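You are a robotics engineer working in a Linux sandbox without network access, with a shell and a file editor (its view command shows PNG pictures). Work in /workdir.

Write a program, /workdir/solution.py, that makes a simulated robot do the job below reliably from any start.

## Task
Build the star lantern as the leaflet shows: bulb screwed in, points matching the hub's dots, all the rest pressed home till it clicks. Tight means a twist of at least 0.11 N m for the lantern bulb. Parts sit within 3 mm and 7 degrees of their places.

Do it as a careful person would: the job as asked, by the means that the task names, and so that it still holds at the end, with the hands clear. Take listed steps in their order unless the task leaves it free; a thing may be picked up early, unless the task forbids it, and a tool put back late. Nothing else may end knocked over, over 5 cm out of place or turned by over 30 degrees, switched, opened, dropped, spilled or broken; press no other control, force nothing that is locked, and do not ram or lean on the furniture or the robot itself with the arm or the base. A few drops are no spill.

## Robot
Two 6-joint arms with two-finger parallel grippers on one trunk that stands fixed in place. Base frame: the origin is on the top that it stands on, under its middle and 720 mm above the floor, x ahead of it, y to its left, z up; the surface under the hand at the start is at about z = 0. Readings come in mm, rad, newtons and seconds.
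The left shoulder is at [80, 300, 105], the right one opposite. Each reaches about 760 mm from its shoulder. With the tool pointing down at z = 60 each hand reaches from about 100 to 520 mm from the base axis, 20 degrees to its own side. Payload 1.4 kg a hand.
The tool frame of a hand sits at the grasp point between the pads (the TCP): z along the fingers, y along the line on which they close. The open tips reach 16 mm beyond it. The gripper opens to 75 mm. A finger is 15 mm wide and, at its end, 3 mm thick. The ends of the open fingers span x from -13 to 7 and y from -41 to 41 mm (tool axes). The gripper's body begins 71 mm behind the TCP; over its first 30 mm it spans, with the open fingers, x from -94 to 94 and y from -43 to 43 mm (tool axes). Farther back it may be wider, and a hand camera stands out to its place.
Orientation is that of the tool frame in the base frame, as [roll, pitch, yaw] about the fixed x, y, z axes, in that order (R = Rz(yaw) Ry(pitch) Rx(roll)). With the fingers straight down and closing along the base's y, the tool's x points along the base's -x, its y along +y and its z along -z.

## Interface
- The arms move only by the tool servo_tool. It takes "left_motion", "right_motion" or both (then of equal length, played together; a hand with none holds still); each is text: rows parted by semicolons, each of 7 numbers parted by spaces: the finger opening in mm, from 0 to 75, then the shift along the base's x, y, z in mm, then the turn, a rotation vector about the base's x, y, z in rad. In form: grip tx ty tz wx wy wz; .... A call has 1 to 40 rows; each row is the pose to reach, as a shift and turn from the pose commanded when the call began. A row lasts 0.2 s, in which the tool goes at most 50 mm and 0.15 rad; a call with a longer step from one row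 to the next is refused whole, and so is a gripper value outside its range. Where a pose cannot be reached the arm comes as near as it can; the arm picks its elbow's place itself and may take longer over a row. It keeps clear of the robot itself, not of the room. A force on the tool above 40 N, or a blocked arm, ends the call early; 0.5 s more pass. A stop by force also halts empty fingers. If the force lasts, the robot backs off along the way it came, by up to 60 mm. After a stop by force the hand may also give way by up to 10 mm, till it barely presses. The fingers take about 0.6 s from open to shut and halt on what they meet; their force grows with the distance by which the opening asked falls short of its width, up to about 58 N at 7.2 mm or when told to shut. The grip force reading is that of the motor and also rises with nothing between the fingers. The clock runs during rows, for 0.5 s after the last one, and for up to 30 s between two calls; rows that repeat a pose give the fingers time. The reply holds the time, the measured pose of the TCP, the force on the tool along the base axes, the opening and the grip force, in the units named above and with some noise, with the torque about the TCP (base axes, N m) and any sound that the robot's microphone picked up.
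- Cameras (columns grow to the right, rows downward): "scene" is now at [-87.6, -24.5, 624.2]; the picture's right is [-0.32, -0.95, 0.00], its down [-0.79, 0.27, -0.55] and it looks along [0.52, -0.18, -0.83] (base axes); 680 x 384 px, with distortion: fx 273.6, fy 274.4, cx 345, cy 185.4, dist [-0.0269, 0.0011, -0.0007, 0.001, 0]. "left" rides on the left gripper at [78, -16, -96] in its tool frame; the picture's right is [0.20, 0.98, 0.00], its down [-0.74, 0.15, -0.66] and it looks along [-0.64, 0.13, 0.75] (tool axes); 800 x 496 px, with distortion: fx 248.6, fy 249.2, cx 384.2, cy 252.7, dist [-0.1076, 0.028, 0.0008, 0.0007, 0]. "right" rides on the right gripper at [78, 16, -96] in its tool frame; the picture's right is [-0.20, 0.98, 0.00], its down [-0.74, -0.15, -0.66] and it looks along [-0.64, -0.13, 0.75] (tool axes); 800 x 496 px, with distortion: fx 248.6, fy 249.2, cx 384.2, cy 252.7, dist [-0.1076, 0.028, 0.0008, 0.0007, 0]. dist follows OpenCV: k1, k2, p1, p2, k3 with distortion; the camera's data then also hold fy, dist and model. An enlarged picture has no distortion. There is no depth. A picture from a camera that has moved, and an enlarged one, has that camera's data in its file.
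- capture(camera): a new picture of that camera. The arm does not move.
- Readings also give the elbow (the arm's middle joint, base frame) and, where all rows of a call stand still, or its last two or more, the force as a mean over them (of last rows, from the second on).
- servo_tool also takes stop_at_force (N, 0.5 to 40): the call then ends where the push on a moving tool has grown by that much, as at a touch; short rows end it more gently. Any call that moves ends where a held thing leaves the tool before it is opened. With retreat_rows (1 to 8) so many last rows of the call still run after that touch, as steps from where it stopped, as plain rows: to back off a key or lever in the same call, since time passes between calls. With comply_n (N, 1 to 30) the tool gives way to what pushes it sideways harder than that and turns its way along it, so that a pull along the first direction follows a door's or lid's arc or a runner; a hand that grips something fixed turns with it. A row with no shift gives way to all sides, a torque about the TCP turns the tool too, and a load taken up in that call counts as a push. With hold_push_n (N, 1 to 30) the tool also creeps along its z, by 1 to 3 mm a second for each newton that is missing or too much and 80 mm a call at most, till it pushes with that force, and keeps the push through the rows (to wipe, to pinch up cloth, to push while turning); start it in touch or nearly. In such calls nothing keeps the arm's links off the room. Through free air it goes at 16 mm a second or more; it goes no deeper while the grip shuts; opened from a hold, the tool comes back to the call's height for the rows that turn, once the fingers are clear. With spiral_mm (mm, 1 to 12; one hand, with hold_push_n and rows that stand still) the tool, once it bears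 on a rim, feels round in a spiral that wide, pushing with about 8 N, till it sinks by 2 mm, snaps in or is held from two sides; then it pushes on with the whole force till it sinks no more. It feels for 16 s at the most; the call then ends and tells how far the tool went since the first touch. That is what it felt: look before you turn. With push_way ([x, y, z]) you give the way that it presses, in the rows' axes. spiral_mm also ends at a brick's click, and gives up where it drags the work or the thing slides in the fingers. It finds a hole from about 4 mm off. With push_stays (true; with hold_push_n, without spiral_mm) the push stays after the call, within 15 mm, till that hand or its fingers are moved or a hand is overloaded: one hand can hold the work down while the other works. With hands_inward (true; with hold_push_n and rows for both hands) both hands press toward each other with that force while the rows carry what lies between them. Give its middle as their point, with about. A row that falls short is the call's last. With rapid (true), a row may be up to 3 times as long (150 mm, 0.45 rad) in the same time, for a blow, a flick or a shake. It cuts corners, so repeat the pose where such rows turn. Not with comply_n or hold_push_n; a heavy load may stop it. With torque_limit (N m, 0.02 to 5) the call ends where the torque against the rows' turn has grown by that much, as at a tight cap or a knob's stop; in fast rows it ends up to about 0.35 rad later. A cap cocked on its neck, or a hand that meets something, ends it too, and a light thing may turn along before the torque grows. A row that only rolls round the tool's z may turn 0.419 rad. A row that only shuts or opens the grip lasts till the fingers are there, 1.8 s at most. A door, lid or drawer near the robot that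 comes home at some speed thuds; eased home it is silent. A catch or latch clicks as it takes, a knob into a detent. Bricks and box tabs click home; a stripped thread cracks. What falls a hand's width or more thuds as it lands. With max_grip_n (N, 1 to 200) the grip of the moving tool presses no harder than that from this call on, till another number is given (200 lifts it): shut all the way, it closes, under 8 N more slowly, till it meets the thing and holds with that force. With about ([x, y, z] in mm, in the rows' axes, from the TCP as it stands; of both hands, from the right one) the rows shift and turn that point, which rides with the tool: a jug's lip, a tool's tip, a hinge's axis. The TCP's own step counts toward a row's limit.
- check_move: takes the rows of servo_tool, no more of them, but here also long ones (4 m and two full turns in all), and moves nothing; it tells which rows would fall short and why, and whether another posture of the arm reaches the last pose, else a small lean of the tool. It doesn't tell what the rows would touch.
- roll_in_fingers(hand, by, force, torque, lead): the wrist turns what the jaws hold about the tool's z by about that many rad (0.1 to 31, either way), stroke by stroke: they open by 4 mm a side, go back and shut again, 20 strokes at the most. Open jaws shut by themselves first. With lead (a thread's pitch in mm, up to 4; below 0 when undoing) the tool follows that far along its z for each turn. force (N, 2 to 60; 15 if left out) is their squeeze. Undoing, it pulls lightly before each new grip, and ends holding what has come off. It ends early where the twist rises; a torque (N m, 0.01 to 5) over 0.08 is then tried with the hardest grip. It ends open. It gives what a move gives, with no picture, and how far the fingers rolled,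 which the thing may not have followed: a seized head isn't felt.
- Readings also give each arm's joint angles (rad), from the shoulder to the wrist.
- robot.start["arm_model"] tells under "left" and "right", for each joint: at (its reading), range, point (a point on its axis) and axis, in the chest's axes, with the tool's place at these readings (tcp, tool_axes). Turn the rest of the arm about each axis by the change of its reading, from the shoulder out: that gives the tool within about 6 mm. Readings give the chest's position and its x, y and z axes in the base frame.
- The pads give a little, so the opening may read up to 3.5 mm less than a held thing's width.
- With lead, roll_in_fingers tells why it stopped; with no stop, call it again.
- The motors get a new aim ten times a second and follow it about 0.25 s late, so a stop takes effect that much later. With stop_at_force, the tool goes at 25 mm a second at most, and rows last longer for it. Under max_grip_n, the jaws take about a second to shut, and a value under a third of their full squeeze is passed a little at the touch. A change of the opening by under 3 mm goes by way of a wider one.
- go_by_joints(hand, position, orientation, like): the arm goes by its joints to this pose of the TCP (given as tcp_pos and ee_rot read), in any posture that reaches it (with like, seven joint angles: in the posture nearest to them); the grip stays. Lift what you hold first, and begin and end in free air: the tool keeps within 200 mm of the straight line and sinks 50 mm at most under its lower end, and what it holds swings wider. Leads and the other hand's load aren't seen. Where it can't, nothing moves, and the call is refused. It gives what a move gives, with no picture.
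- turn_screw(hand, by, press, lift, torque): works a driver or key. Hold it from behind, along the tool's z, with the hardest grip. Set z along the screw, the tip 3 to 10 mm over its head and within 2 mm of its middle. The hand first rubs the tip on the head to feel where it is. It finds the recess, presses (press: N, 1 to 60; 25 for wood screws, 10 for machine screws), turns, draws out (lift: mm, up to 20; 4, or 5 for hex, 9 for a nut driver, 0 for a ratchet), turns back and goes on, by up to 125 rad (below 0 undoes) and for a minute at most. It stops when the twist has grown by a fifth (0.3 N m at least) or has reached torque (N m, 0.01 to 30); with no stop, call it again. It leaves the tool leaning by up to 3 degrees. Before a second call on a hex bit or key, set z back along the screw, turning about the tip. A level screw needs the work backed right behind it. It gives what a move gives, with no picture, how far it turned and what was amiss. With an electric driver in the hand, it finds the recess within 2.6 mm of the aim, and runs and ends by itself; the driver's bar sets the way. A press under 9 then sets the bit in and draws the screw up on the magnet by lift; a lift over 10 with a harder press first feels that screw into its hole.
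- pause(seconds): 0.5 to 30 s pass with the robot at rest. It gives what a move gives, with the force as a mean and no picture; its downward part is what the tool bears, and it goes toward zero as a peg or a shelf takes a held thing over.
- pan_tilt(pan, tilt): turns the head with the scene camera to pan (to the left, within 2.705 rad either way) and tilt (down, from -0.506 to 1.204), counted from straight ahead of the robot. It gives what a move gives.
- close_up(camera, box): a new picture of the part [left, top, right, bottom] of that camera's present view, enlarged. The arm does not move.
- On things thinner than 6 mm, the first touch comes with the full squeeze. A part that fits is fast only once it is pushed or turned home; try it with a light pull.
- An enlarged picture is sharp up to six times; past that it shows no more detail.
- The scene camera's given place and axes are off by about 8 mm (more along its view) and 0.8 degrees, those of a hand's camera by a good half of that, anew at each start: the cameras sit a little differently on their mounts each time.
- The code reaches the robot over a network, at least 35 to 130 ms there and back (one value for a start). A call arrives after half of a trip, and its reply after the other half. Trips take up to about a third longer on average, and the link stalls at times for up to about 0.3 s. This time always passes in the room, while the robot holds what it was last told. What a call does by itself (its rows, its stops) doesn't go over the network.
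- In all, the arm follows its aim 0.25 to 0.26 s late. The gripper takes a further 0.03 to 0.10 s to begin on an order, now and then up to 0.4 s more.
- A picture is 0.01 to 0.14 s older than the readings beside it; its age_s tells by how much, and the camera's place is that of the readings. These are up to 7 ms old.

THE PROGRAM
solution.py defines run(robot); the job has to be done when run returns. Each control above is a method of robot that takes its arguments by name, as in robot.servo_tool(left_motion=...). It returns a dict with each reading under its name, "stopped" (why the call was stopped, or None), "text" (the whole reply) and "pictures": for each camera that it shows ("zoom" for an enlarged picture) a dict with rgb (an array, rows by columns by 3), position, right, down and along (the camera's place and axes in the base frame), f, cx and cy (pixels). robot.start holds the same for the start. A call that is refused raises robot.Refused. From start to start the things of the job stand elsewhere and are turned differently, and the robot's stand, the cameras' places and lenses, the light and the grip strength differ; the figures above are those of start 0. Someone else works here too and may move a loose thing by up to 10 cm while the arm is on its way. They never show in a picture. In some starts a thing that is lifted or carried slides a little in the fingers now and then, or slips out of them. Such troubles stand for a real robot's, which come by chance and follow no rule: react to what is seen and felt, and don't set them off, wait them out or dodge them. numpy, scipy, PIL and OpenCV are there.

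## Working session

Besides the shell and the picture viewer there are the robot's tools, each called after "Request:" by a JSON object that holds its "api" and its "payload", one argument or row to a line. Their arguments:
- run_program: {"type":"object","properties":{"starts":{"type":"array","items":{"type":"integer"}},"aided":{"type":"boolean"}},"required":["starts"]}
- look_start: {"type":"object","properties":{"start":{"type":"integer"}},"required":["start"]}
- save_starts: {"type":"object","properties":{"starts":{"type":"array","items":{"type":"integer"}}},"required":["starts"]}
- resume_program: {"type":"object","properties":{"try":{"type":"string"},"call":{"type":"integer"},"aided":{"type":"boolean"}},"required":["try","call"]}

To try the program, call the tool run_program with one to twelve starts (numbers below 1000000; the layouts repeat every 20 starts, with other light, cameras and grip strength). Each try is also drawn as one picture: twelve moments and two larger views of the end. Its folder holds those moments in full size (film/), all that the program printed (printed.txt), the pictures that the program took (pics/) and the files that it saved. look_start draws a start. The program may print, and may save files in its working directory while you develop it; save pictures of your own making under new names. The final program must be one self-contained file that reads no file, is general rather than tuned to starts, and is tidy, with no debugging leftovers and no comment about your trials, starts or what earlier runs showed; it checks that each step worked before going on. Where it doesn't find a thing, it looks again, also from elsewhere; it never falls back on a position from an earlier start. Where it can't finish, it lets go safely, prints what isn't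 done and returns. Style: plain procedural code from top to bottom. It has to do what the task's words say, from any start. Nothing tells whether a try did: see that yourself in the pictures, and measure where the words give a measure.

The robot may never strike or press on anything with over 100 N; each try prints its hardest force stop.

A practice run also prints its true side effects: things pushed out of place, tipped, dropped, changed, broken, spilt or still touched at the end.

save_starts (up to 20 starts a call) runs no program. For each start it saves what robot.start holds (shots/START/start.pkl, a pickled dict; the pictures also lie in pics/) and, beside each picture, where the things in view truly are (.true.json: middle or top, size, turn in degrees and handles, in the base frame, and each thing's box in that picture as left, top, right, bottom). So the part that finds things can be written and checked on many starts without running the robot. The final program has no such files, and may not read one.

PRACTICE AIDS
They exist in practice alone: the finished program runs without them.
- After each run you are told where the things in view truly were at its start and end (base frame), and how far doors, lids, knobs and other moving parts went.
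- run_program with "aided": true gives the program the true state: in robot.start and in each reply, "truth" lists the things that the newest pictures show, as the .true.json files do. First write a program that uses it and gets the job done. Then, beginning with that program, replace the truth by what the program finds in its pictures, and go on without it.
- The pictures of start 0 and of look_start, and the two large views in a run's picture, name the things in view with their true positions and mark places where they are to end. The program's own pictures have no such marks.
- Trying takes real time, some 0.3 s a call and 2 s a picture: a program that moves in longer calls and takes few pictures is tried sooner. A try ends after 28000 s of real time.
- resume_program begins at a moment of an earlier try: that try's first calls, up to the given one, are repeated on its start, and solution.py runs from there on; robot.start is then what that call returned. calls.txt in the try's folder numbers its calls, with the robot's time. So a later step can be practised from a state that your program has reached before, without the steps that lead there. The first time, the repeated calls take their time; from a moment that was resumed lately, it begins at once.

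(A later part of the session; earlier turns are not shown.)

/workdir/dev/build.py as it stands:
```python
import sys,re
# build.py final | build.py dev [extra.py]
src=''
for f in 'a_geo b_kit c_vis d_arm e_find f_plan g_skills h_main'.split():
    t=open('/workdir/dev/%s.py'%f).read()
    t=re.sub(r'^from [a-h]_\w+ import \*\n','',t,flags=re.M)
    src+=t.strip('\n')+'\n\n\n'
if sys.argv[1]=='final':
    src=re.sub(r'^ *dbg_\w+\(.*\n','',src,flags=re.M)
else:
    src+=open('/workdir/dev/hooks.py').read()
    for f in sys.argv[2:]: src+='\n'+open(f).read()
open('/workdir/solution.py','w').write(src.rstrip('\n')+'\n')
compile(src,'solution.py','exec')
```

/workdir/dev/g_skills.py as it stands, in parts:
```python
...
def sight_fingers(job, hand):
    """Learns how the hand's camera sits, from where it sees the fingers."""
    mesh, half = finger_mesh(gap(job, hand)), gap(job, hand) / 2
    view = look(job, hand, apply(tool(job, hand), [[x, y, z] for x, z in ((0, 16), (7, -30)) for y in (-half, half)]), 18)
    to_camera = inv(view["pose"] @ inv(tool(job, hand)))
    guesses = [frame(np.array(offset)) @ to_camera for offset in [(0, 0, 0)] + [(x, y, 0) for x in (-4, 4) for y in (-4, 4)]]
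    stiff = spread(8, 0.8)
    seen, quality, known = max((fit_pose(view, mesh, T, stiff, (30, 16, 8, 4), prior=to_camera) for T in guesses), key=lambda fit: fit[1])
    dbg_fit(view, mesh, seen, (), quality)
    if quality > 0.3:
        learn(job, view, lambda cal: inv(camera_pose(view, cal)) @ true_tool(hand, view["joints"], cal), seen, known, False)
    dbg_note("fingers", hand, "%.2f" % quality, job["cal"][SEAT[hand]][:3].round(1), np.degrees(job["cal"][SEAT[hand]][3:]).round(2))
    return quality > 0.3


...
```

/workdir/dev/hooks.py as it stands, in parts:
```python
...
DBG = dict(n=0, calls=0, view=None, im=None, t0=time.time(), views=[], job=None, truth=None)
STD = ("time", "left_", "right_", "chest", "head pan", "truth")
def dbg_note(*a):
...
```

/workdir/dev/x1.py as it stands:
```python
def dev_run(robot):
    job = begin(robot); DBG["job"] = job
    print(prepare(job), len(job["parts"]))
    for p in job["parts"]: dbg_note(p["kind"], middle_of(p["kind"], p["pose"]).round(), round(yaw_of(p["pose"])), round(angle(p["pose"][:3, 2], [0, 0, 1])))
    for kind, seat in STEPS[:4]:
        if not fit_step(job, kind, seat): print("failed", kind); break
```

```bash
cd /workdir/runs; ls 009_start4; for s in 4 18 2; do echo == $s; cut -c1-260 009_start$s/log.txt | head -60; done
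```

```text
calls.txt
film
film.png
log.txt
ov
pics
printed.txt
solution.py
state_18.pkl
views.pkl
== 4
[3 1s p2] recognise hub score 0.75 0.76 quality 0.67 [313.  -52.3  19.3]
[5 6s p3] TEXT None left joints allow a turn about the tool's z of: [2.269, -2.269] [2.4, 1.3, 3.6] [-0.2, 0.4, -0.2]
[6 8s p3] TEXT None right joints allow a turn about the tool's z of: [2.269, -2.269] [1.8, 2.1, 1.9] [2.5, -3.1, 5.0]
[7 13s p3] TEXT None left joints allow a turn about the tool's z of: [2.094, -2.094] [-5.5, 5.8, -2.7] [1.2, -1.5, 1.9]
[8 13s p4] fingers left 0.00 [0. 0. 0.] [0. 0. 0.]
[9 13s p5] hub left 0.64 [ 5.1 12.5 -1.6] [ 0.4  1.4 -0.6]
[10 16s p5] TEXT None left joints allow a turn about the tool's z of: [3.142, -1.047] [-4.9, 5.3, -2.9] [2.1, -1.1, 2.1]
[11 16s p6] fingers left 0.00 [-2.4 -0.7 -0.1] [-0.03  0.03  0.05]
[12 16s p7] hub left 0.58 [ 2.2 -3.5  1. ] [ 0.  -0.   0.1]
[13 20s p7] TEXT None left joints allow a turn about the tool's z of: [0.873, -3.142] [-0.6, 0.5, 1.4] [1.1, -1.0, 2.0]
[14 20s p8] fingers left 0.00 [-0.3  0.2  2.8] [-0.02  0.08  0.03]
[15 20s p9] hub left 0.68 [1.9 0.7 0.9] [ 0.  -0.2 -0.3]
[16 23s p9] TEXT None left joints allow a turn about the tool's z of: [2.094, -2.094] [2.3, -3.8, 2.8] [1.8, -1.5, 1.5]
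[17 23s p10] fingers left 0.00 [-0.5  1.4  3.2] [-0.12  0.08  0.02]
[18 23s p11] hub left 0.61 [ 2.6  4.8 -0.1] [ 0.5 -0.1  0. ]
[18 23s p11] CHECKPOINT bulb real 33
[19 28s p11] TEXT None left joints allow a turn about the tool's z of: [2.269, -2.269] [4.3, 2.8, 2.3] [1.9, -1.8, 0.6]
[22 29s p13] recognise dome score 0.92 0.92 quality 0.93 [ 392.8 -332.4   39. ]
[23 29s p14] recognise ring score 0.88 0.89 quality 0.80 [ 363.3 -191.4   18.8]
[24 29s p15] recognise tassel score 0.80 0.78 quality 0.62 [ 323.6 -484.8   18.1]
[25 29s p16] recognise loop score 0.84 0.84 quality 0.85 [ 230.1 -380.2   29.8]
[26 29s p17] recognise battery score 0.91 0.91 quality 0.86 [ 260.  -290.5   23.6]
[27 29s p18] recognise battery score 0.80 0.80 quality 0.77 [ 458.8 -218.6   23.6]
[28 29s p19] recognise bulb score 0.40 0.41 quality 0.14 [ 174.8 -417.6   17.6]
[29 29s p20] recognise bulb score 0.52 0.53 quality 0.32 [ 519.4 -155.8    9.4]
[30 29s p21] recognise bulb score 0.46 0.47 quality 0.31 [ 517.9 -562.3    9. ]
[31 29s p22] recognise bulb score 0.35 0.34 quality 0.25 [ 628.7 -626.3    9.5]
[34 32s p24] recognise red point score 0.75 0.75 quality 0.79 [400.8 183.4  22.4]
[35 32s p25] recognise green point score 0.67 0.74 quality 0.70 [487.6 329.3  22.2]
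[36 32s p26] recognise yellow point score 0.80 0.88 quality 0.55 [290.8 168.8  23.1]
[37 32s p27] recognise bulb score 0.32 0.31 quality 0.09 [645.  583.8   9.2]
[38 32s p28] recognise bulb score 0.48 0.49 quality 0.28 [475.8 592.5   9.8]
[41 36s p30] recognise yellow point score 0.72 0.86 quality 0.50 [173.8 -23.4  21.3]
[42 36s p31] recognise tassel score 0.69 0.80 quality 0.83 [ 146.1 -279.1   11.9]
[43 36s p32] recognise bulb score 0.83 0.84 quality 0.78 [ 182.7 -113.2   26. ]
[43 36s p32] PLAN bulb right (18, 0, 0) 0 0.0 True [337. -50.  18.]
[44 40s p32] TEXT None right joints allow a turn about the tool's z of: [1.222, -3.142] [1.0, 1.2, 1.1] [1.6, 1.2, 2.9]
[45 40s p33] recognise bulb score 0.86 0.85 quality 0.76 [ 178.8 -106.4   25.9]
[45 40s p33] seen from above bulb [-4.   6.9 -0.1] [ 1.  -0.2 -0.3]
[46 41s p33] TEXT None right joints allow a turn about the tool's z of: [1.222, -3.142] [1.0, 1.8, 1.3] [0.5, -0.2, 2.8]
[46 41s p33] moved, off by [ 0.4 -0.4  0.7] [-0.2 -0.1  0.3]
[47 41s p34] approach 24 quality 0.73 off [0.8 0.5 1.2]
[48 43s p34] TEXT None right joints allow a turn about the tool's z of: [1.222, -3.142] [0.5, 1.7, 0.3] [-0.1, -0.1, 2.4]
[48 43s p34] moved, off by [-0.4  0.4  0.2] [-0.2  0.   0.2]
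[49 43s p35] approach 0 quality 0.63 off [ 0.2 -0.5  0.3]
[50 44s p35] TEXT None right joints allow a turn about the tool's z of: [1.222, -3.142] [0.1, 1.5, 0.7] [1.9, 0.2, 2.7]
[50 44s p35] gripped bulb 16.8 26.4
[51 46s p35] TEXT None right joints allow a turn about the tool's z of: [1.222, -3.142] [0.6, 1.5, 1.5] [0.2, 0.3, -2.5]
[52 50s p35] TEXT None right joints allow a turn about the tool's z of: [3.491, -0.698] [1.9, 1.4, 0.8] [-6.4, -7.6, -2.3]
[53 50s p36] held bulb 0.40 [-0.9 -2.5 -1.5] [ 0.1 -0.6 -0. ]
[53 50s p36] star 0.16 [-0.9  4.2 -3.6] [-0.  -0.1  0.2]
[53 50s p36] END real 79
== 18
[3 1s p2] recognise hub score 0.82 0.85 quality 0.67 [ 341.4 -244.3   19.8]
[5 4s p3] TEXT None left joints allow a turn about the tool's z of: [2.269, -2.269] [2.9, -1.2, 3.2] [0.1, 0.4, -0.2]
[6 7s p3] TEXT None right joints allow a turn about the tool's z of: [2.269, -2.269] [2.0, -0.8, 1.6] [4.1, -3.5, 4.3]
[7 10s p3] TEXT None left joints allow a turn about the tool's z of: [2.094, -2.094] [-4.5, 10.3, -3.7] [2.3, -2.9, 2.9]
[8 10s p4] fingers left 0.00 [0. 0. 0.] [0. 0. 0.]
[9 10s p5] hub left 0.68 [ -6.3 -13.1   7.9] [-0.3 -0.6 -1. ]
[10 13s p5] TEXT None left joints allow a turn about the tool's z of: [3.142, -1.047] [3.8, -6.7, 1.5] [1.3, -1.6, 2.1]
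[11 13s p6] fingers left 0.00 [ 1.5 -1.9 -1.3] [-0.05 -0.   -0.05]
[12 13s p7] hub left 0.70 [ 6.2 -3.1  1.4] [ 0.  -0.3  0.4]
[13 18s p7] TEXT None left joints allow a turn about the tool's z of: [1.047, -3.142] [1.9, -3.5, 0.8] [1.6, -1.9, 1.5]
[14 18s p8] fingers left 0.00 [ 6.1 -1.7  0.8] [ 0.06  0.16 -0.04]
[15 18s p9] hub left 0.61 [ 1.4 -0.5  1.3] [ 0.1 -0.  -0.2]
[16 21s p9] TEXT None left joints allow a turn about the tool's z of: [2.094, -2.094] [1.3, -5.8, 1.1] [0.8, -1.8, 1.9]
[17 21s p10] fingers left 0.00 [ 5.3 -1.8  2.1] [-0.    0.18  0.01]
[18 21s p11] hub left 0.67 [-0.4  3.5 -0.8] [0.3 0.5 0.1]
[18 21s p11] CHECKPOINT bulb real 33
[19 24s p11] TEXT None left joints allow a turn about the tool's z of: [2.269, -2.269] [3.2, -0.6, 2.9] [0.8, -1.2, 1.2]
[22 26s p13] recognise ring score 0.53 0.53 quality 0.47 [ 359.9 -465.3   18.7]
[23 26s p14] recognise yellow point score 0.48 0.44 quality 0.17 [ 366.4 -430.4   23.7]
[24 26s p15] recognise yellow point score 0.48 0.48 quality 0.15 [ 364.7 -442.4   26.2]
[25 26s p16] recognise battery score 0.94 0.94 quality 0.86 [ 295.4 -371.5   23.6]
[26 26s p17] recognise bulb score 0.84 0.85 quality 0.79 [ 437.5 -380.8   26. ]
[26 26s p17] PLAN bulb right (18, 0, 0) 0 0.0 True [ 336. -249.   18.]
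[27 32s p17] TEXT None right joints allow a turn about the tool's z of: [3.665, -0.524] [2.1, -1.2, 2.2] [3.5, -1.5, 1.5]
[28 32s p18] recognise bulb score 0.92 0.94 quality 0.81 [ 435.  -383.3   26.8]
[28 32s p18] seen from above bulb [-2.5 -2.5  0.7] [-1.4  1.6  0.1]
[29 34s p18] TEXT None right joints allow a turn about the tool's z of: [3.665, -0.524] [1.5, -1.7, 2.4] [2.0, -0.9, 2.9]
[29 34s p18] moved, off by [-0.4 -0.6 -0. ] [0.  0.5 0.3]
[30 34s p19] approach 24 quality 0.77 off [-1.7 -1.1  0.4]
[31 35s p19] TEXT None right joints allow a turn about the tool's z of: [3.491, -0.524] [2.3, -0.6, 2.3] [-1.7, -0.4, 1.5]
[31 35s p19] moved, off by [-0.5 -0.6 -0.2] [-0.1  0.2  0.1]
[32 35s p20] approach 0 quality 0.65 off [-1.3 -1.   0.2]
[33 37s p20] TEXT None right joints allow a turn about the tool's z of: [3.491, -0.524] [1.3, -0.6, 2.0] [-6.2, 0.9, -0.1]
[33 37s p20] gripped bulb 16.8 26.4
[34 38s p20] TEXT None right joints allow a turn about the tool's z of: [3.491, -0.524] [2.4, -1.0, 2.1] [-0.8, -0.3, -2.5]
[35 41s p20] TEXT None right joints allow a turn about the tool's z of: [1.92, -2.269] [1.7, 0.1, 2.7] [4.8, 0.5, 0.9]
[36 41s p21] held bulb 0.11 [ 0.  0. -0.] [0. 0. 0.]
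[36 41s p21] END real 61
== 2
[3 2s p2] recognise hub score 0.58 0.57 quality 0.09 [ 416.9 -257.8   18.9]
[4 2s p3] recognise hub score 0.57 0.54 quality 0.08 [ 157.6 -385.8   18.6]
[5 2s p4] recognise hub score 0.32 0.31 quality 0.04 [ 363.3 -482.5   18.7]
[6 2s p5] recognise hub score 0.74 0.73 quality 0.60 [322.1 154.4  18.6]
[8 7s p6] TEXT None left joints allow a turn about the tool's z of: [2.269, -2.269] [2.2, 2.4, 0.6] [0.1, 0.4, -0.1]
[9 8s p6] TEXT None right joints allow a turn about the tool's z of: [2.269, -2.269] [1.9, 2.5, 2.3] [3.0, 0.3, 2.6]
[10 12s p6] TEXT None left joints allow a turn about the tool's z of: [2.094, -2.094] [-0.6, 1.1, 0.8] [3.0, 0.0, 2.6]
[11 12s p7] fingers left 0.00 [0. 0. 0.] [0. 0. 0.]
[12 12s p8] hub left 0.65 [  1.1 -10.8  13.4] [-1.9 -1.2 -0.3]
[13 15s p8] TEXT None left joints allow a turn about the tool's z of: [3.316, -1.047] [-1.6, -0.3, -1.4] [2.1, 1.3, 2.3]
[14 15s p9] fingers left 0.00 [ 0.9 -1.   1.6] [0.02 0.02 0.  ]
[15 15s p10] hub left 0.62 [ 2.2 -3.3  0.5] [-0.2  0.1  0.2]
[16 20s p10] TEXT None left joints allow a turn about the tool's z of: [1.047, -3.316] [-2.4, 2.3, -2.2] [1.5, -0.1, 1.4]
[17 20s p11] fingers left 0.00 [1.9 0.6 4.7] [-0.11  0.01 -0.03]
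[18 20s p12] hub left 0.71 [ 1.8 -1.7  0.4] [ 0.1  0.3 -0.2]
[18 20s p12] no way left None True
[19 22s p12] TEXT None left joints allow a turn about the tool's z of: [1.745, -2.618] [1.5, -0.2, -0.1] [2.3, 0.2, 2.4]
[20 22s p13] fingers left 0.00 [ 0.3 -0.9  6.3] [-0.03  0.08  0.06]
[21 22s p14] hub left 0.69 [-0.8 -0.5  0.3] [-0.1 -0.  -0.1]
[21 22s p14] CHECKPOINT bulb real 33
[22 26s p14] TEXT None left joints allow a turn about the tool's z of: [2.269, -2.269] [1.5, 3.7, 0.1] [2.1, 0.8, 2.2]
[25 28s p16] recognise dome score 0.83 0.90 quality 0.85 [ 411.5 -250.2   35.5]
[26 28s p17] recognise ring score 0.88 0.89 quality 0.79 [ 359.4 -116.2   18.5]
[27 28s p18] recognise tassel score 0.68 0.81 quality 0.68 [303.7 -41.4  18. ]
[28 28s p19] recognise battery score 0.91 0.91 quality 0.86 [384.8 -10.9  23.6]
[29 28s p20] recognise battery score 0.90 0.89 quality 0.86 [444.9 114.7  23.6]
[30 28s p21] recognise bulb score 0.93 0.92 quality 0.81 [443.6 226.6  26. ]
[30 28s p21] PLAN bulb left (18, 0, 0) 0 0.0 True [326. 153.  18.]
[31 32s p21] TEXT None left joints allow a turn about the tool's z of: [3.316, -0.873] [-4.8, 0.6, -1.8] [2.2, 0.3, 1.1]
[32 32s p22] recognise bulb score 0.55 0.66 quality 0.21 [432.9 258.5  25.6]
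[34 32s p24] recognise bulb score 0.57 0.58 quality 0.28 [430.1 273.5  18.3]
[35 36s p24] TEXT None left joints allow a turn about the tool's z of: [2.269, -2.269] [2.9, 2.1, 1.8] [2.1, 0.0, 1.8]
[38 37s p26] recognise bulb score 0.86 0.88 quality 0.70 [428.2 281.5  18.4]
[38 37s p26] END real 59
```

```bash
cd /workdir; sed -i 's|to_camera = inv(view\["pose"\] @ inv(tool(job, hand)))|to_camera = inv(view["pose"]) @ tool(job, hand)|' dev/g_skills.py; sed -i 's/STD = ("time", "left_", "right_",/STD = ("time", "left_", "right_", "left joints allow", "right joints allow",/' dev/hooks.py
cat > dev/ov.py <<'E'
import sys,glob,cv2,numpy as np
# ov.py run n n n-n ...  -> pics/a.png
run=glob.glob('/workdir/runs/*'+sys.argv[1])[-1] if '/' not in sys.argv[1] else sys.argv[1]
ns=[]
for a in sys.argv[2:]:
    if '-' in a: x,y=map(int,a.split('-')); ns+=range(x,y+1)
    else: ns.append(int(a))
ims=[]
for n in ns:
    i=cv2.imread('%s/ov/%03d.jpg'%(run,n))
    if i is None: continue
    i=cv2.resize(i,None,fx=min(800/i.shape[1],499/i.shape[0]),fy=min(800/i.shape[1],499/i.shape[0])); i=cv2.copyMakeBorder(i,0,500-i.shape[0],0,800-i.shape[1],0); cv2.putText(i,str(n),(4,28),0,1,(0,255,255),2); ims.append(i)
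cols=1 if len(ims)==1 else 2 if len(ims)<=4 else 3 if len(ims)<=9 else 4
while len(ims)%cols: ims.append(ims[0]*0)
m=np.vstack([np.hstack(ims[i:i+cols]) for i in range(0,len(ims),cols)]); s=min(1,1500/m.shape[1])
cv2.imwrite('/workdir/pics/a.png',cv2.resize(m,None,fx=s,fy=s,interpolation=cv2.INTER_AREA))
E
python3 dev/ov.py 009_start2 21-26; cp pics/a.png pics/b.png;  python3 dev/ov.py 009_start4 33-36
```

```text
(no output)
```

View /workdir/pics/b.png

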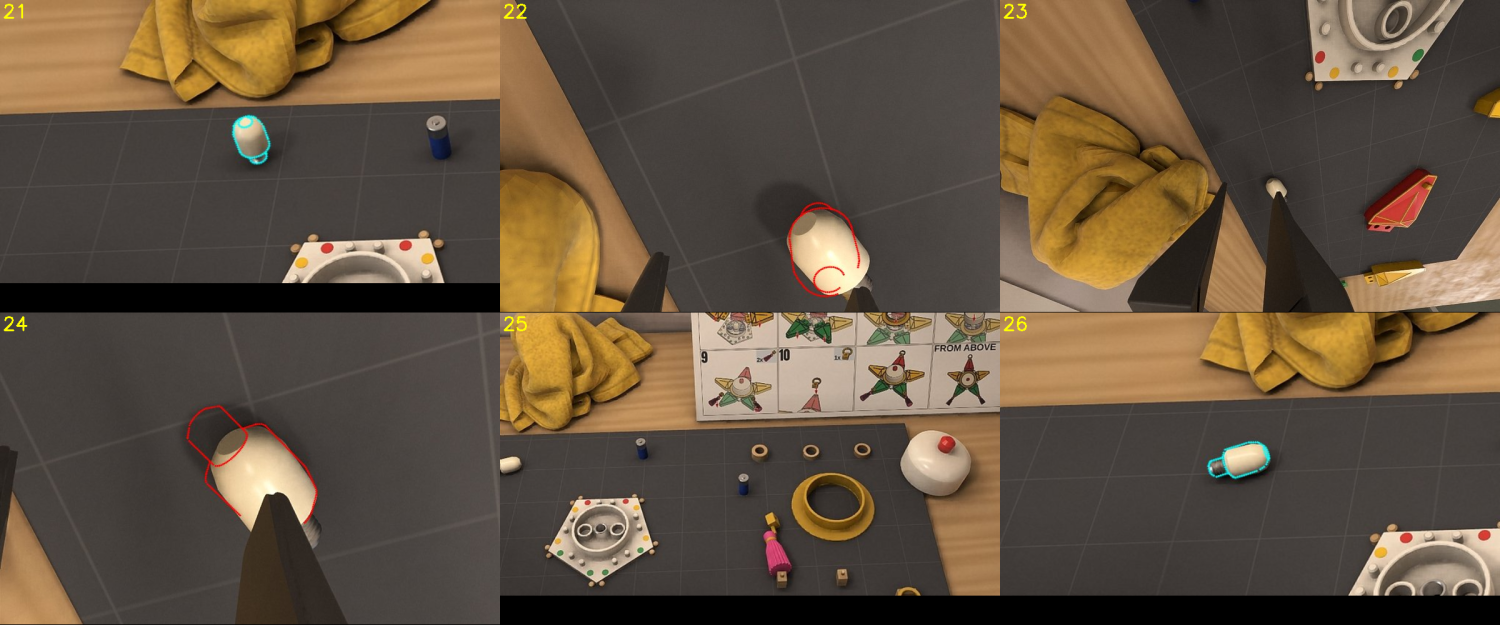

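View /workdir/pics/a.png

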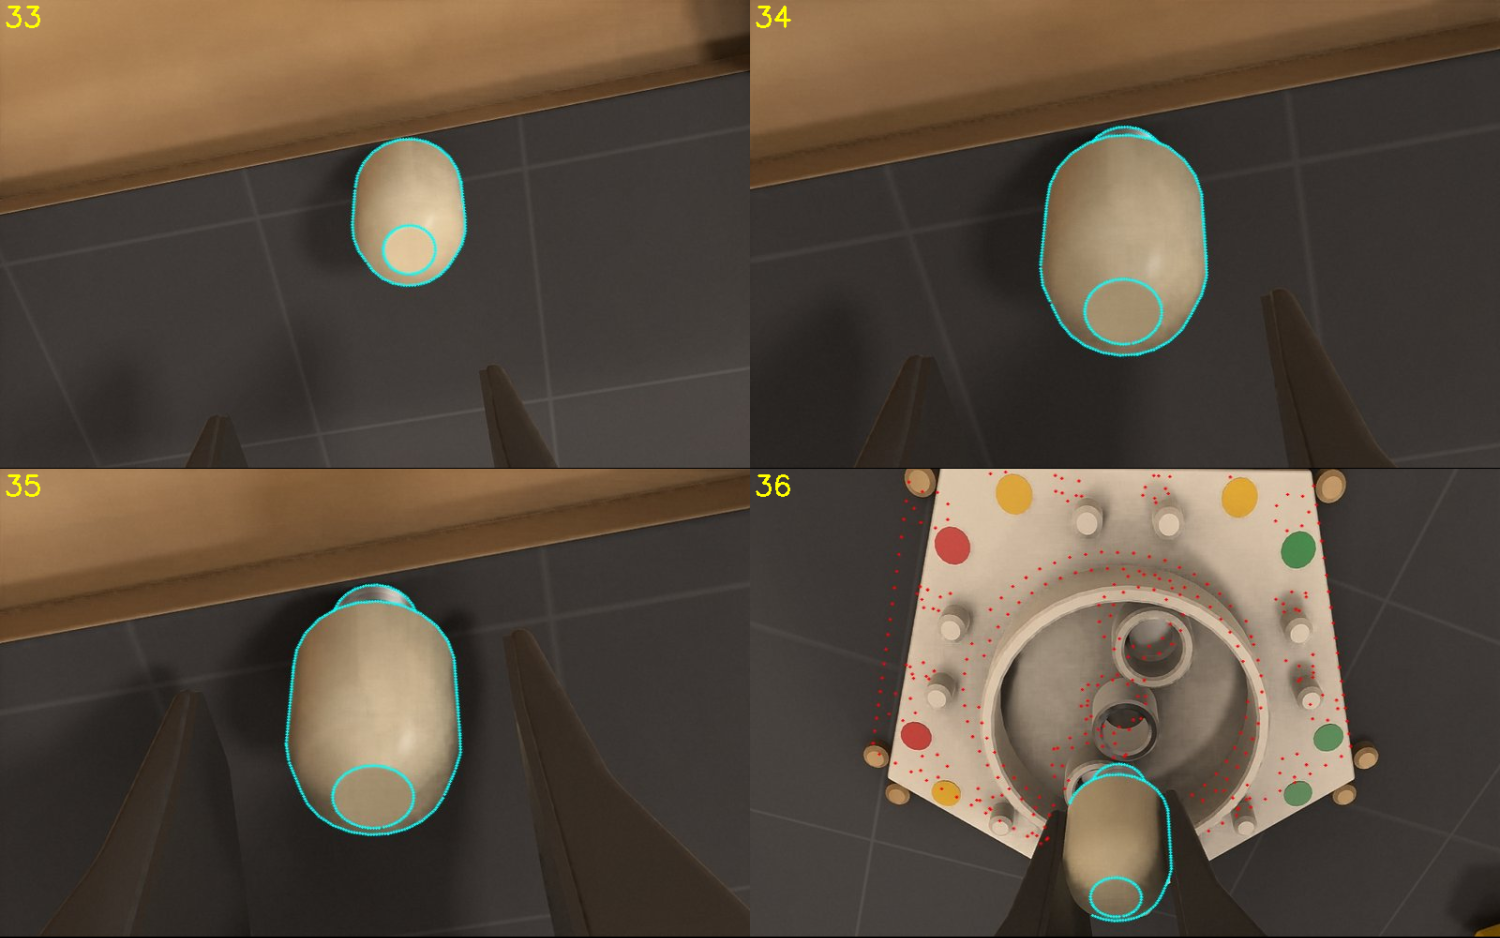

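```bash
cd /workdir/dev; python3 build.py dev x1.py
```

```text
(no output)
```

Request:
{"api": "run_program", "payload": {
  "starts": [4,18,10]
}}

```text
start 4: the program ran to its end; ended at 99 s after 80 calls; force stops 0; side effects: sl bulb is still touched; picture: runs/010_start4/film.png
truly, at the start (base frame, mm): red star point middle [398.0, 180.0, 22.0], turned 9.0 degrees; yellow star point middle [170.0, -21.0, 21.0], turned -83.0 degrees; yellow star point middle [288.0, 167.0, 22.0], turned -115.0 degrees; green star point middle [484.0, 326.0, 22.0], turned 163.0 degrees; green star point middle [130.0, 181.0, 14.0], turned 65.0 degrees; lantern bulb middle [180.0, -111.0, 26.0], turned -115.0 degrees; short battery middle [256.0, -290.0, 24.0], turned -150.0 degrees; short battery middle [454.0, -218.0, 24.0], turned 175.0 degrees; locking ring middle [359.0, -191.0, 19.0], turned 23.0 degrees; lantern dome middle [389.0, -332.0, 39.0], turned -28.0 degrees; tassel middle [327.0, -492.0, 9.0], turned -14.0 degrees; tassel middle [145.0, -279.0, 9.0], turned 175.0 degrees; hanging loop middle [226.0, -380.0, 30.0], turned -90.0 degrees; star lantern leaflet middle [603.0, -360.0, 133.0], turned -90.0 degrees; lantern hub middle [327.0, -50.0, 19.0], turned -90.0 degrees; black project board middle [335.0, -50.0, 15.0], turned -90.0 degrees
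truly, at the end (base frame, mm): red star point middle [398.0, 180.0, 22.0], turned 9.0 degrees; yellow star point middle [170.0, -21.0, 21.0], turned -83.0 degrees; yellow star point middle [288.0, 167.0, 22.0], turned -115.0 degrees; green star point middle [484.0, 326.0, 22.0], turned 163.0 degrees; green star point middle [130.0, 181.0, 14.0], turned 65.0 degrees; lantern bulb middle [335.0, -52.0, 44.0], turned -10.0 degrees; short battery middle [256.0, -290.0, 24.0], turned -150.0 degrees; short battery middle [454.0, -218.0, 24.0], turned 175.0 degrees; locking ring middle [359.0, -191.0, 19.0], turned 23.0 degrees; lantern dome middle [389.0, -332.0, 39.0], turned -28.0 degrees; tassel middle [145.0, -279.0, 9.0], turned 175.0 degrees; lantern hub middle [328.0, -50.0, 19.0], turned -90.0 degrees; black project board middle [335.0, -50.0, 15.0], turned -90.0 degrees; small yellow t-shirt middle [606.0, 29.0, 32.0], its own corners (two of the hem, then the upper outer ends) [[527.0, 25.0, 1.0], [599.0, 33.0, 1.0], [655.0, -69.0, 1.0], [551.0, 106.0, 1.0]], the middle of its top edge [690.0, 6.0, 5.0], 21% lying open; star lantern leaflet middle [603.0, -360.0, 133.0], turned -90.0 degrees
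None 13
failed bulb

start 18: the program ran to its end; ended at 329 s after 246 calls; force stops 1, the hardest at 40 N; side effects: none; picture: runs/010_start18/film.png
truly, at the start (base frame, mm): red star point middle [146.0, 127.0, 17.0], turned -108.0 degrees; yellow star point middle [417.0, -68.0, 22.0], turned 8.0 degrees; yellow star point middle [170.0, -193.0, 21.0], turned -78.0 degrees; green star point middle [302.0, -41.0, 22.0], turned -166.0 degrees; green star point middle [316.0, 199.0, 13.0], turned -39.0 degrees; lantern bulb middle [433.0, -381.0, 26.0], turned 5.0 degrees; short battery middle [291.0, -371.0, 24.0], turned 111.0 degrees; short battery middle [183.0, -639.0, 15.0], turned 179.0 degrees; locking ring middle [355.0, -465.0, 19.0], turned -90.0 degrees; lantern dome middle [418.0, -606.0, 39.0], turned -67.0 degrees; tassel middle [200.0, -302.0, 18.0], turned -67.0 degrees; tassel middle [134.0, -473.0, 9.0], turned -83.0 degrees; hanging loop middle [226.0, -580.0, 30.0], turned -90.0 degrees; lantern hub middle [327.0, -250.0, 19.0], turned -90.0 degrees; black project board middle [335.0, -250.0, 15.0], turned -90.0 degrees; small yellow t-shirt middle [606.0, -171.0, 32.0], its own corners (two of the hem, then the upper outer ends) [[527.0, -175.0, 1.0], [599.0, -167.0, 1.0], [655.0, -269.0, 1.0], [551.0, -94.0, 1.0]], the middle of its top edge [690.0, -194.0, 5.0], 21% lying open
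truly, at the end (base frame, mm): yellow star point middle [417.0, -68.0, 22.0], turned 8.0 degrees; yellow star point middle [170.0, -193.0, 21.0], turned -78.0 degrees; green star point middle [302.0, -41.0, 22.0], turned -166.0 degrees; green star point middle [316.0, 199.0, 13.0], turned -39.0 degrees; lantern bulb middle [333.0, -250.0, 39.0], turned 36.0 degrees; short battery middle [333.0, -268.0, 38.0], turned 14.0 degrees; short battery middle [183.0, -639.0, 15.0], turned 179.0 degrees; locking ring middle [355.0, -465.0, 19.0], turned -90.0 degrees; lantern dome middle [418.0, -606.0, 39.0], turned -67.0 degrees; tassel middle [200.0, -301.0, 18.0], turned -74.0 degrees; tassel middle [134.0, -473.0, 9.0], turned -83.0 degrees; hanging loop middle [226.0, -580.0, 30.0], turned -90.0 degrees; star lantern leaflet middle [603.0, -560.0, 133.0], turned -90.0 degrees; lantern hub middle [327.0, -250.0, 19.0], turned -90.0 degrees; black project board middle [335.0, -250.0, 15.0], turned -90.0 degrees
None 13
failed battery

start 10: the program ran to its end; ended at 164 s after 161 calls; force stops 0; side effects: none; picture: runs/010_start10/film.png
truly, at the start (base frame, mm): red star point middle [363.0, 155.0, 22.0], turned -90.0 degrees; yellow star point middle [505.0, 170.0, 13.0], turned -15.0 degrees; yellow star point middle [334.0, 324.0, 13.0], turned 76.0 degrees; green star point middle [176.0, 242.0, 22.0], turned 66.0 degrees; green star point middle [146.0, 20.0, 22.0], turned 63.0 degrees; lantern bulb middle [278.0, -491.0, 17.0], turned 130.0 degrees; short battery middle [386.0, -220.0, 24.0], turned 135.0 degrees; short battery middle [332.0, -515.0, 15.0], turned 135.0 degrees; locking ring middle [136.0, -162.0, 19.0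], turned 120.0 degrees; lantern dome middle [311.0, -222.0, 39.0], turned 73.0 degrees; tassel middle [93.0, -472.0, 12.0], turned -60.0 degrees; tassel middle [160.0, -316.0, 18.0], turned 85.0 degrees; hanging loop middle [176.0, -430.0, 30.0], turned -90.0 degrees; star lantern leaflet middle [553.0, -410.0, 133.0], turned -90.0 degrees; small yellow t-shirt middle [556.0, -21.0, 32.0], its own corners (two of the hem, then the upper outer ends) [[477.0, -25.0, 1.0], [549.0, -17.0, 1.0], [605.0, -119.0, 1.0], [501.0, 56.0, 1.0]], the middle of its top edge [640.0, -44.0, 5.0], 21% lying open; lantern hub middle [277.0, -100.0, 19.0], turned -90.0 degrees
truly, at the end (base frame, mm): red star point middle [363.0, 155.0, 22.0], turned -90.0 degrees; yellow star point middle [505.0, 170.0, 13.0], turned -15.0 degrees; yellow star point middle [334.0, 324.0, 13.0], turned 76.0 degrees; green star point middle [146.0, 20.0, 22.0], turned 63.0 degrees; lantern bulb middle [278.0, -491.0, 17.0], turned 130.0 degrees; short battery middle [386.0, -220.0, 24.0], turned 135.0 degrees; short battery middle [332.0, -515.0, 15.0], turned 135.0 degrees; locking ring middle [136.0, -162.0, 19.0], turned 120.0 degrees; lantern dome middle [311.0, -222.0, 39.0], turned 73.0 degrees; tassel middle [93.0, -472.0, 12.0], turned -60.0 degrees; tassel middle [160.0, -316.0, 18.0], turned 85.0 degrees; hanging loop middle [176.0, -430.0, 30.0], turned -90.0 degrees; star lantern leaflet middle [553.0, -410.0, 133.0], turned -90.0 degrees
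None 12
failed bulb
```

```bash
cd /workdir/runs; for s in 4 ; do echo == $s; cut -c1-420 010_start$s/log.txt | grep -v recognise; done
```

```text
== 4
[8 13s p4] fingers left 0.85 [-1.2  1.3  4.7] [-0.    0.07 -0.49]
[9 13s p5] hub left 0.64 [ 8.4  8.8 -2.8] [ 0.2  1.6 -0.2]
[11 16s p6] fingers left 0.75 [-0.7  1.7  6. ] [ 0.3  -0.09 -0.27]
[12 16s p7] hub left 0.60 [ 0.8  0.6 -0.3] [-0.3 -0.1 -0.1]
[14 20s p8] hub left 0.68 [-1.5  0.1  1. ] [ 0.6 -0.4 -0.4]
[16 23s p9] hub left 0.61 [ 2.3  4.2 -0.8] [ 0.3 -0.   0. ]
[19 32s p10] fingers right 0.87 [ 1.1  2.1 -4.3] [0.82 0.36 0.57]
[20 32s p11] hub right 0.61 [-6.1  9.6  2.5] [2.2 0.4 0.2]
[22 35s p12] fingers right 0.72 [ 1.   2.7 -3.7] [1.05 0.35 0.61]
[23 35s p13] hub right 0.66 [-0.   0.3 -0.7] [ 0.2 -0.4  0. ]
[25 40s p14] hub right 0.70 [ 0.1 -1.4 -1. ] [ 0.5 -0.1 -0.1]
[27 42s p15] hub right 0.58 [-1.1 -0.7 -1.4] [-0.2  0.3  0.3]
[55 58s p38] dome [ 389. -335.   39.] -1 0
[55 58s p38] ring [ 360. -194.   19.] 0 0
[55 58s p38] tassel [ 319. -487.   18.] 63 11
[55 58s p38] loop [ 226. -382.   30.] 0 1
[55 58s p38] battery [ 256. -292.   24.] 0 1
[55 58s p38] battery [ 455. -221.   24.] 0 1
[55 58s p38] red point [400. 179.  22.] 99 1
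[55 58s p38] green point [487. 325.  22.] -107 0
[55 58s p38] yellow point [290. 165.  23.] -26 3
[55 58s p38] yellow point [171. -25.  21.] 7 17
[55 58s p38] tassel [ 142. -280.   12.] -95 9
[55 58s p38] bulb [ 180. -115.   26.] 0 1
[55 58s p38] green point [131. 181.  15.] 154 6
[55 58s p38] CHECKPOINT bulb real 87
[55 58s p38] PLAN bulb right (18, 0, 0) 0 0.0 True [334. -53.  18.]
[57 62s p39] seen from above bulb [0.2 2.2 1.4] [-0.1 -0.   0.1]
[58 64s p39] moved, off by [-0.8 -0.4  0.4] [0.  0.2 0.1]
[59 64s p40] approach 24 quality 0.73 off [-0.7  0.4  0.7]
[60 65s p40] moved, off by [-0.4 -0.7 -0.8] [-0.2 -0.  -0.1]
[61 65s p41] approach 0 quality 0.54 off [-0.8  1.  -0.6]
[62 66s p41] gripped bulb 16.8 26.6
[65 72s p42] held bulb 0.51 [ 0.4 -0.2 -2. ] [-0.2 -0.1  0. ]
[65 72s p42] star 0.64 [-0.3 -1.4  0.3] [-0.3  0.1 -0. ]
[65 72s p42] line up bulb [-0.08  1.71 36.64] [-0.1  0.1  0. ]
[67 74s p42] moved, off by [ 0.5 -0.6 -0.6] [-0.  -0.1  0. ]
[68 74s p43] held bulb 0.31 [-0.8 -0.5  0.7] [-0.3  4.4 -0. ]
[68 74s p43] star 0.61 [ 0.7 -0.7  0.8] [-0.3 -0.1 -0.1]
[68 74s p43] line up bulb [-0.01 -1.65  8.46] [-4.4 -0.9  0. ]
[70 76s p43] moved, off by [-0.1  0.4 -1.5] [-0.2  0.2 -0. ]
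[71 76s p44] held bulb 0.40 [ 0.  -0.3 -1.6] [-0.4  0.3 -0. ]
[71 76s p44] star 0.61 [ 0.1 -0.1  0.8] [-0.1  0.  -0.1]
[71 76s p44] line up bulb [-0.04  0.23 13.16] [ 3.6  1.2 -0. ]
[73 78s p44] moved, off by [ 0.3 -0.1  0.1] [0.2 0.  0.2]
[74 78s p45] held bulb 0.42 [-0.1 -0.3 -1.3] [-0.3  0.6  0.1]
[74 78s p45] star 0.63 [-1.2  0.6  0.3] [-0.4  0.   0.2]
[74 78s p45] line up bulb [ 1.59 -0.81 12.62] [ 0.2 -0.1  0. ]
[75 79s p45] moved, off by [ 0.5 -0.1  0.4] [ 0.3 -0.1 -0.1]
[76 79s p46] held bulb 0.41 [-0.1 -0.3 -1.3] [-0.3  0.6  0. ]
[76 79s p46] star 0.63 [-1.4  0.9  0.3] [-0.3  0.   0.2]
[76 79s p46] line up bulb [ 0.86 -0.09 12.63] [ 0.2 -0.1  0. ]
[77 97s p46] TEXT None the right tool went since the first touch: [0.3, 0.0, -0.3] [0.5, 0.6, 0.7] [-2.3, 1.4, 13.6]
[77 97s p46] pressed [ 2.7 -0.1 -5.6]
[78 97s p47] held bulb 0.30 [ 0.9  0.2 -1.4] [-1.8  4.6  0. ]
[78 97s p47] star 0.62 [ 0.7  0.  -1.1] [-0.2  0.1 -0.2]
[78 97s p47] after press bulb [ 1.43 -2.38  8.73] [-4.9 -0.7  0. ] 0
[80 99s p47] END real 158
```

```bash
cd /workdir/runs; sed -n '/PLAN/,$p' 010_start18/log.txt | cut -c1-420 | grep -v "recognise\|moved, off" | head -110; echo; grep "recognise bulb" 010_start10/log.txt | awk '$7>0.6' | head; tail -3 010_start10/log.txt; cd ..; python3 dev/ov.py 010_start4 42-47
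```

```text
[93 96s p58] PLAN bulb right (18, 0, 0) 0 0.0 True [ 341. -248.   18.]
[95 101s p59] seen from above bulb [-1.7  5.6  1.9] [-0.8 -0.8  0.3]
[98 103s p60] approach 24 quality 0.80 off [-0.9  1.6 -1.6]
[100 104s p61] approach 0 quality 0.69 off [-1.  -0.1  0. ]
[101 106s p61] gripped bulb 16.8 26.7
[104 112s p62] held bulb 0.43 [ 0.9 -0.5 -2.8] [-0.4  0.3 -0. ]
[104 112s p62] star 0.63 [0.1 0.2 1.1] [ 0.  -0.   0.3]
[104 112s p62] line up bulb [-4.58 -3.2  37.2 ] [-0.2  1.4  0. ]
[107 114s p63] held bulb 0.38 [-1.2 -1.   0.7] [-0.7  3.3 -0. ]
[107 114s p63] star 0.60 [0.9 0.9 1.4] [ 0.  -0.1  0.1]
[107 114s p63] line up bulb [-1.19 -0.16  6.88] [ 0.2  3.5 -0. ]
[110 116s p64] held bulb 0.40 [ 1.  -0.5 -2.9] [-0.4  0.5  0. ]
[110 116s p64] star 0.61 [0.5 0.5 1. ] [0.  0.1 0.1]
[110 116s p64] line up bulb [-1.99  0.93 13.88] [ 0.1 -2.5  0. ]
[113 118s p65] held bulb 0.34 [-0.9 -0.9  0.2] [-1.2  2.7  0. ]
[113 118s p65] star 0.63 [-0.3  0.1  1.5] [-0.1  0.1  0.2]
[113 118s p65] line up bulb [1.74 1.71 8.8 ] [ 0.9  2.  -0. ]
[115 119s p66] held bulb 0.36 [ 0.8 -0.5 -2.6] [-0.3  0.5 -0. ]
[115 119s p66] star 0.61 [0.9 0.5 1. ] [ 0.  -0.2  0.1]
[115 119s p66] line up bulb [-1.64  0.07 15.23] [-0.9 -2.1  0. ]
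[118 140s p66] TEXT None the right tool went since the first touch: [0.0, -0.1, -0.2] [1.3, 1.2, 1.4] [3.0, 2.6, 12.5]
[118 140s p66] pressed [-0.5 -1.4 -7.8]
[119 140s p67] held bulb 0.39 [ 0.4 -0.7 -2.1] [-0.2  3.1  0. ]
[119 140s p67] star 0.61 [ 1.3 -1.3  0.3] [-0.  -0.1 -0.1]
[119 140s p67] after press bulb [ 0.14 -0.04  4.09] [ 0.5  0.8 -0. ] 0
[120 167s p67] TEXT the arm has no room for the strokes fingers rolled: 1.623 | strokes: 5 | stopped: the arm has no room for the strokes [1.3, 0.2, -0.1] [3.3, 1.4, -0.1]
[123 169s p68] RESULT bulb 0.66 [0.42 0.52 5.17] [ 0.   -0.16  0.  ] clicks 0
[123 169s p68] CHECKPOINT battery real 250
[123 169s p68] PLAN battery right (12, 0, 0) 0 0.1 True [ 341. -267.   14.]
[126 176s p69] seen from above battery [-0.3  4.1  0.7] [-0.1  0.5  0.4]
[129 178s p70] approach 17 quality 0.72 off [-0.2 -1.5 -0.2]
[131 179s p71] approach 0 quality 0.68 off [-1.  -1.3  0.5]
[132 181s p71] gripped battery 10.9 27.7
[135 186s p72] held battery 0.58 [-3.6 -1.2  1.7] [-0.1  2.8  0.1]
[135 186s p72] star 0.59 [-0.5  0.8  0.4] [-0.1 -0.4 -0.3]
[135 186s p72] line up battery [ 3.33 -4.93 43.93] [ 2.5 -0.5  0. ]
[138 188s p73] held battery 0.37 [-1.3 -0.8 -0.8] [-0.1  0.2  0. ]
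[138 188s p73] star 0.53 [0.6 0.  0.6] [ 0.  -0.5 -0. ]
[138 188s p73] line up battery [-1.72  1.95 14.85] [-2.7  0.2  0. ]
[141 190s p74] held battery 0.35 [-1.5 -0.9 -0.7] [-0.2 -0.6 -0. ]
[141 190s p74] star 0.53 [0.1 0.3 0.2] [-0.  -0.4 -0. ]
[141 190s p74] line up battery [ 0.21  0.56 13.16] [-0.7 -0.1  0. ]
[142 208s p74] TEXT None the right tool went since the first touch: [0.2, -0.5, -0.4] [0.6, 0.2, 0.1] [2.8, 0.7, 10.7]
[142 208s p74] pressed [ 0.  -2.1 -5.9]
[143 208s p75] held battery 0.39 [-1.2 -0.7 -1. ] [-0.3  0.3  0. ]
[143 208s p75] star 0.54 [-0.1 -1.3 -1.2] [-0.2 -0.2 -0.2]
[143 208s p75] after press battery [3.2  2.93 8.93] [ 4.3 -4.9  0. ] 0
[146 211s p76] held battery 0.60 [-1.7 -1.  -0.4] [-0.3  0.   0.1]
[146 211s p76] star 0.57 [-1.1 -0.3  0. ] [-0.2 -0.3  0.1]
[146 211s p76] line up battery [-7.2  -8.75 27.07] [-2.2  2.7  0. ]
[149 213s p77] held battery 0.41 [-2.2 -0.9  0.2] [-0.2 -0.9  0. ]
[149 213s p77] star 0.53 [ 0.1 -1.   0.4] [-0.  -0.5 -0.1]
[149 213s p77] line up battery [-1.93 -3.44 12.36] [-1.9  0.7  0. ]
[152 215s p78] held battery 0.39 [-1.7 -0.8 -0.5] [-0.3 -1.   0. ]
[152 215s p78] star 0.53 [-0.1 -1.3 -0.1] [-0.  -0.4 -0.1]
[152 215s p78] line up battery [-0.7  -0.78 12.39] [-0.3  0.2  0. ]
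[155 217s p79] held battery 0.38 [-1.9 -0.8 -0.2] [-0.3 -0.9  0. ]
[155 217s p79] star 0.54 [-0.  -0.9  0.3] [ 0.  -0.5 -0.1]
[155 217s p79] line up battery [-0.01 -1.12 12.67] [-0.2  0.1  0. ]
[157 218s p80] held battery 0.38 [-2.1 -0.9  0.1] [-0.2 -0.9  0. ]
[157 218s p80] star 0.53 [-0.2  0.3  0.1] [ 0.  -0.5  0.1]
[157 218s p80] line up battery [ 0.01 -1.32 13.02] [-0.2 -0.1  0. ]
[160 238s p80] TEXT None the right tool went since the first touch: [0.0, -0.4, -0.6] [0.6, -0.9, 0.0] [1.5, -0.4, 12.2]
[160 238s p80] pressed [ 0.8 -2.2 -6.1]
[161 238s p81] held battery 0.40 [-1.4 -0.7 -0.9] [-0.3  0.5  0. ]
[161 238s p81] star 0.54 [ 0.4 -1.3 -1.1] [-0.3 -0.2 -0.2]
[161 238s p81] after press battery [2.22 1.93 8.54] [ 5.6 -2.7  0. ] 0
[163 241s p81] pressed [ 1.2  1.2 -2.1]
[164 242s p81] TEXT stopped in row 1 (right hand): the force on the tool passed its limit at 40 N (the readings are from after the stop); the commanded pose is now the measured one stops so far: 1, the hardest at 40 N | stopped in row 1 (right hand): the force on the tool passed its limit at 40 N (the readings are from after the stop); the commanded pose is now the measured one [-0.1, 0.3, -0.2] [-0.2, 0.4, 0.9]
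[165 243s p81] TEXT None stops so far: 1, the hardest at 40 N [-0.8, 0.2, 0.1] [-0.3, 1.2, -2.9]
[166 243s p82] RESULT battery 0.62 [-1.21 -1.31  1.78] [-4.65  0.14  0.  ] clicks 0
[166 243s p82] CHECKPOINT battery real 386
[166 243s p82] PLAN battery right (12, 0, 0) 0 1.6 True [ 341. -230.   14.]
[167 247s p82] TEXT None stops so far: 1, the hardest at 40 N [0.5, 0.1, 0.1] [-0.3, 0.9, 0.1]
[170 250s p84] TEXT None stops so far: 1, the hardest at 40 N [-0.4, -0.1, 0.8] [3.0, -3.5, 3.7]
[171 252s p84] TEXT None stops so far: 1, the hardest at 40 N [-0.8, 0.6, -0.1] [1.1, -1.5, 1.3]
[173 254s p85] TEXT None stops so far: 1, the hardest at 40 N [0.5, -0.3, 0.2] [1.1, -2.6, 1.7]
[175 256s p86] TEXT None stops so far: 1, the hardest at 40 N [1.0, 0.9, -0.2] [2.3, -1.2, 1.2]
[177 256s p88] PLAN battery right (12, 0, 0) 0 1.6 True [ 341. -230.   14.]
[178 259s p88] TEXT None stops so far: 1, the hardest at 40 N [-0.3, -0.2, -0.6] [-4.1, 6.3, -2.2]
[181 262s p90] TEXT None stops so far: 1, the hardest at 40 N [0.2, 0.5, 1.0] [2.1, -1.8, 2.2]
[182 264s p90] TEXT None stops so far: 1, the hardest at 40 N [0.4, -0.6, -0.1] [1.6, -1.7, 1.4]
[184 265s p91] TEXT None stops so far: 1, the hardest at 40 N [0.0, -0.4, 0.0] [1.2, -1.4, 2.4]
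[186 267s p92] TEXT None stops so far: 1, the hardest at 40 N [0.7, -0.1, -0.1] [2.1, -2.5, 2.2]
[188 267s p94] PLAN battery right (12, 0, 0) 0 1.6 True [ 341. -230.   14.]
[189 271s p94] TEXT None stops so far: 1, the hardest at 40 N [-0.8, 0.5, -0.7] [-2.7, 7.0, -2.5]
[192 274s p96] TEXT None stops so far: 1, the hardest at 40 N [-0.2, 0.3, 0.4] [1.6, -5.7, 4.0]
[193 275s p96] TEXT None stops so far: 1, the hardest at 40 N [0.1, 0.1, 0.0] [1.6, -2.6, 1.9]
[195 277s p97] TEXT None stops so far: 1, the hardest at 40 N [-0.1, 0.0, -0.4] [1.0, -1.2, 2.7]
[197 279s p98] TEXT None stops so far: 1, the hardest at 40 N [0.2, 0.2, -2.0] [0.4, -2.9, 1.9]
[199 279s p100] PLAN battery right (12, 0, 0) 0 1.6 True [ 341. -230.   14.]
[200 282s p100] TEXT None stops so far: 1, the hardest at 40 N [-0.5, -0.7, 0.2] [-4.1, 6.9, -3.0]
[203 286s p102] TEXT None stops so far: 1, the hardest at 40 N [0.4, -0.3, 0.3] [0.8, -3.0, 1.4]
[204 287s p102] TEXT None stops so far: 1, the hardest at 40 N [0.0, 0.5, 0.7] [1.3, -1.7, 1.6]
[206 289s p103] TEXT None stops so far: 1, the hardest at 40 N [-0.2, 0.0, -0.2] [1.0, -1.8, 1.7]
[208 291s p104] TEXT None stops so far: 1, the hardest at 40 N [0.3, 1.4, 0.2] [0.4, -1.7, 1.2]
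[210 291s p106] PLAN battery right (12, 0, 0) 0 1.6 True [ 341. -230.   14.]
[211 294s p106] TEXT None stops so far: 1, the hardest at 40 N [0.1, 0.4, -0.5] [0.4, -1.9, 0.6]
[214 297s p108] TEXT None stops so far: 1, the hardest at 40 N [0.4, 0.1, -0.2] [1.2, -2.7, 4.1]
[215 299s p108] TEXT None stops so far: 1, the hardest at 40 N [-0.1, -0.2, -0.2] [0.5, -1.8, 1.7]
[217 300s p109] TEXT None stops so far: 1, the hardest at 40 N [0.1, 0.6, -0.3] [1.2, -1.8, 1.9]
[219 302s p110] TEXT None stops so far: 1, the hardest at 40 N [0.3, 0.3, -0.8] [1.6, -2.1, 2.0]
[221 302s p112] PLAN battery right (12, 0, 0) 0 1.6 True [ 341. -230.   14.]
[222 306s p112] TEXT None stops so far: 1, the hardest at 40 N [0.8, 0.4, -0.6] [-2.4, 3.0, -0.3]
[225 309s p114] TEXT None stops so far: 1, the hardest at 40 N [0.5, 1.0, 0.4] [1.8, -1.7, 2.0]
[226 310s p114] TEXT None stops so far: 1, the hardest at 40 N [-0.3, 0.4, -1.3] [1.1, -2.4, 2.1]
[228 312s p115] TEXT None stops so far: 1, the hardest at 40 N [0.1, 0.0, 0.1] [1.4, -2.3, 2.7]
[230 314s p116] TEXT None stops so far: 1, the hardest at 40 N [-0.3, -0.1, 0.1] [1.8, -2.3, 2.1]
[232 314s p118] PLAN battery right (12, 0, 0) 0 1.6 True [ 341. -230.   14.]
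[233 317s p118] TEXT None stops so far: 1, the hardest at 40 N [-0.1, -0.1, -0.1] [0.4, -2.0, 0.5]

[86 73s p64] recognise bulb score 0.80 0.80 quality 0.62 [ 257.8 -496.4   16.2]
[130 145s p84] recognise bulb score 0.74 0.76 quality 0.25 [ 264.3 -496.7    9.4]
[132 145s p86] recognise bulb score 0.75 0.72 quality 0.24 [ 263.3 -492.3   12.9]
[158 160s p107] recognise bulb score 0.51 0.49 quality 0.28 [120.8 335.6   9.8]
[161 163s p109] recognise bulb score 0.53 0.53 quality 0.50 [ 459.9 -553.2    9.6]
[161 163s p109] END real 238
```

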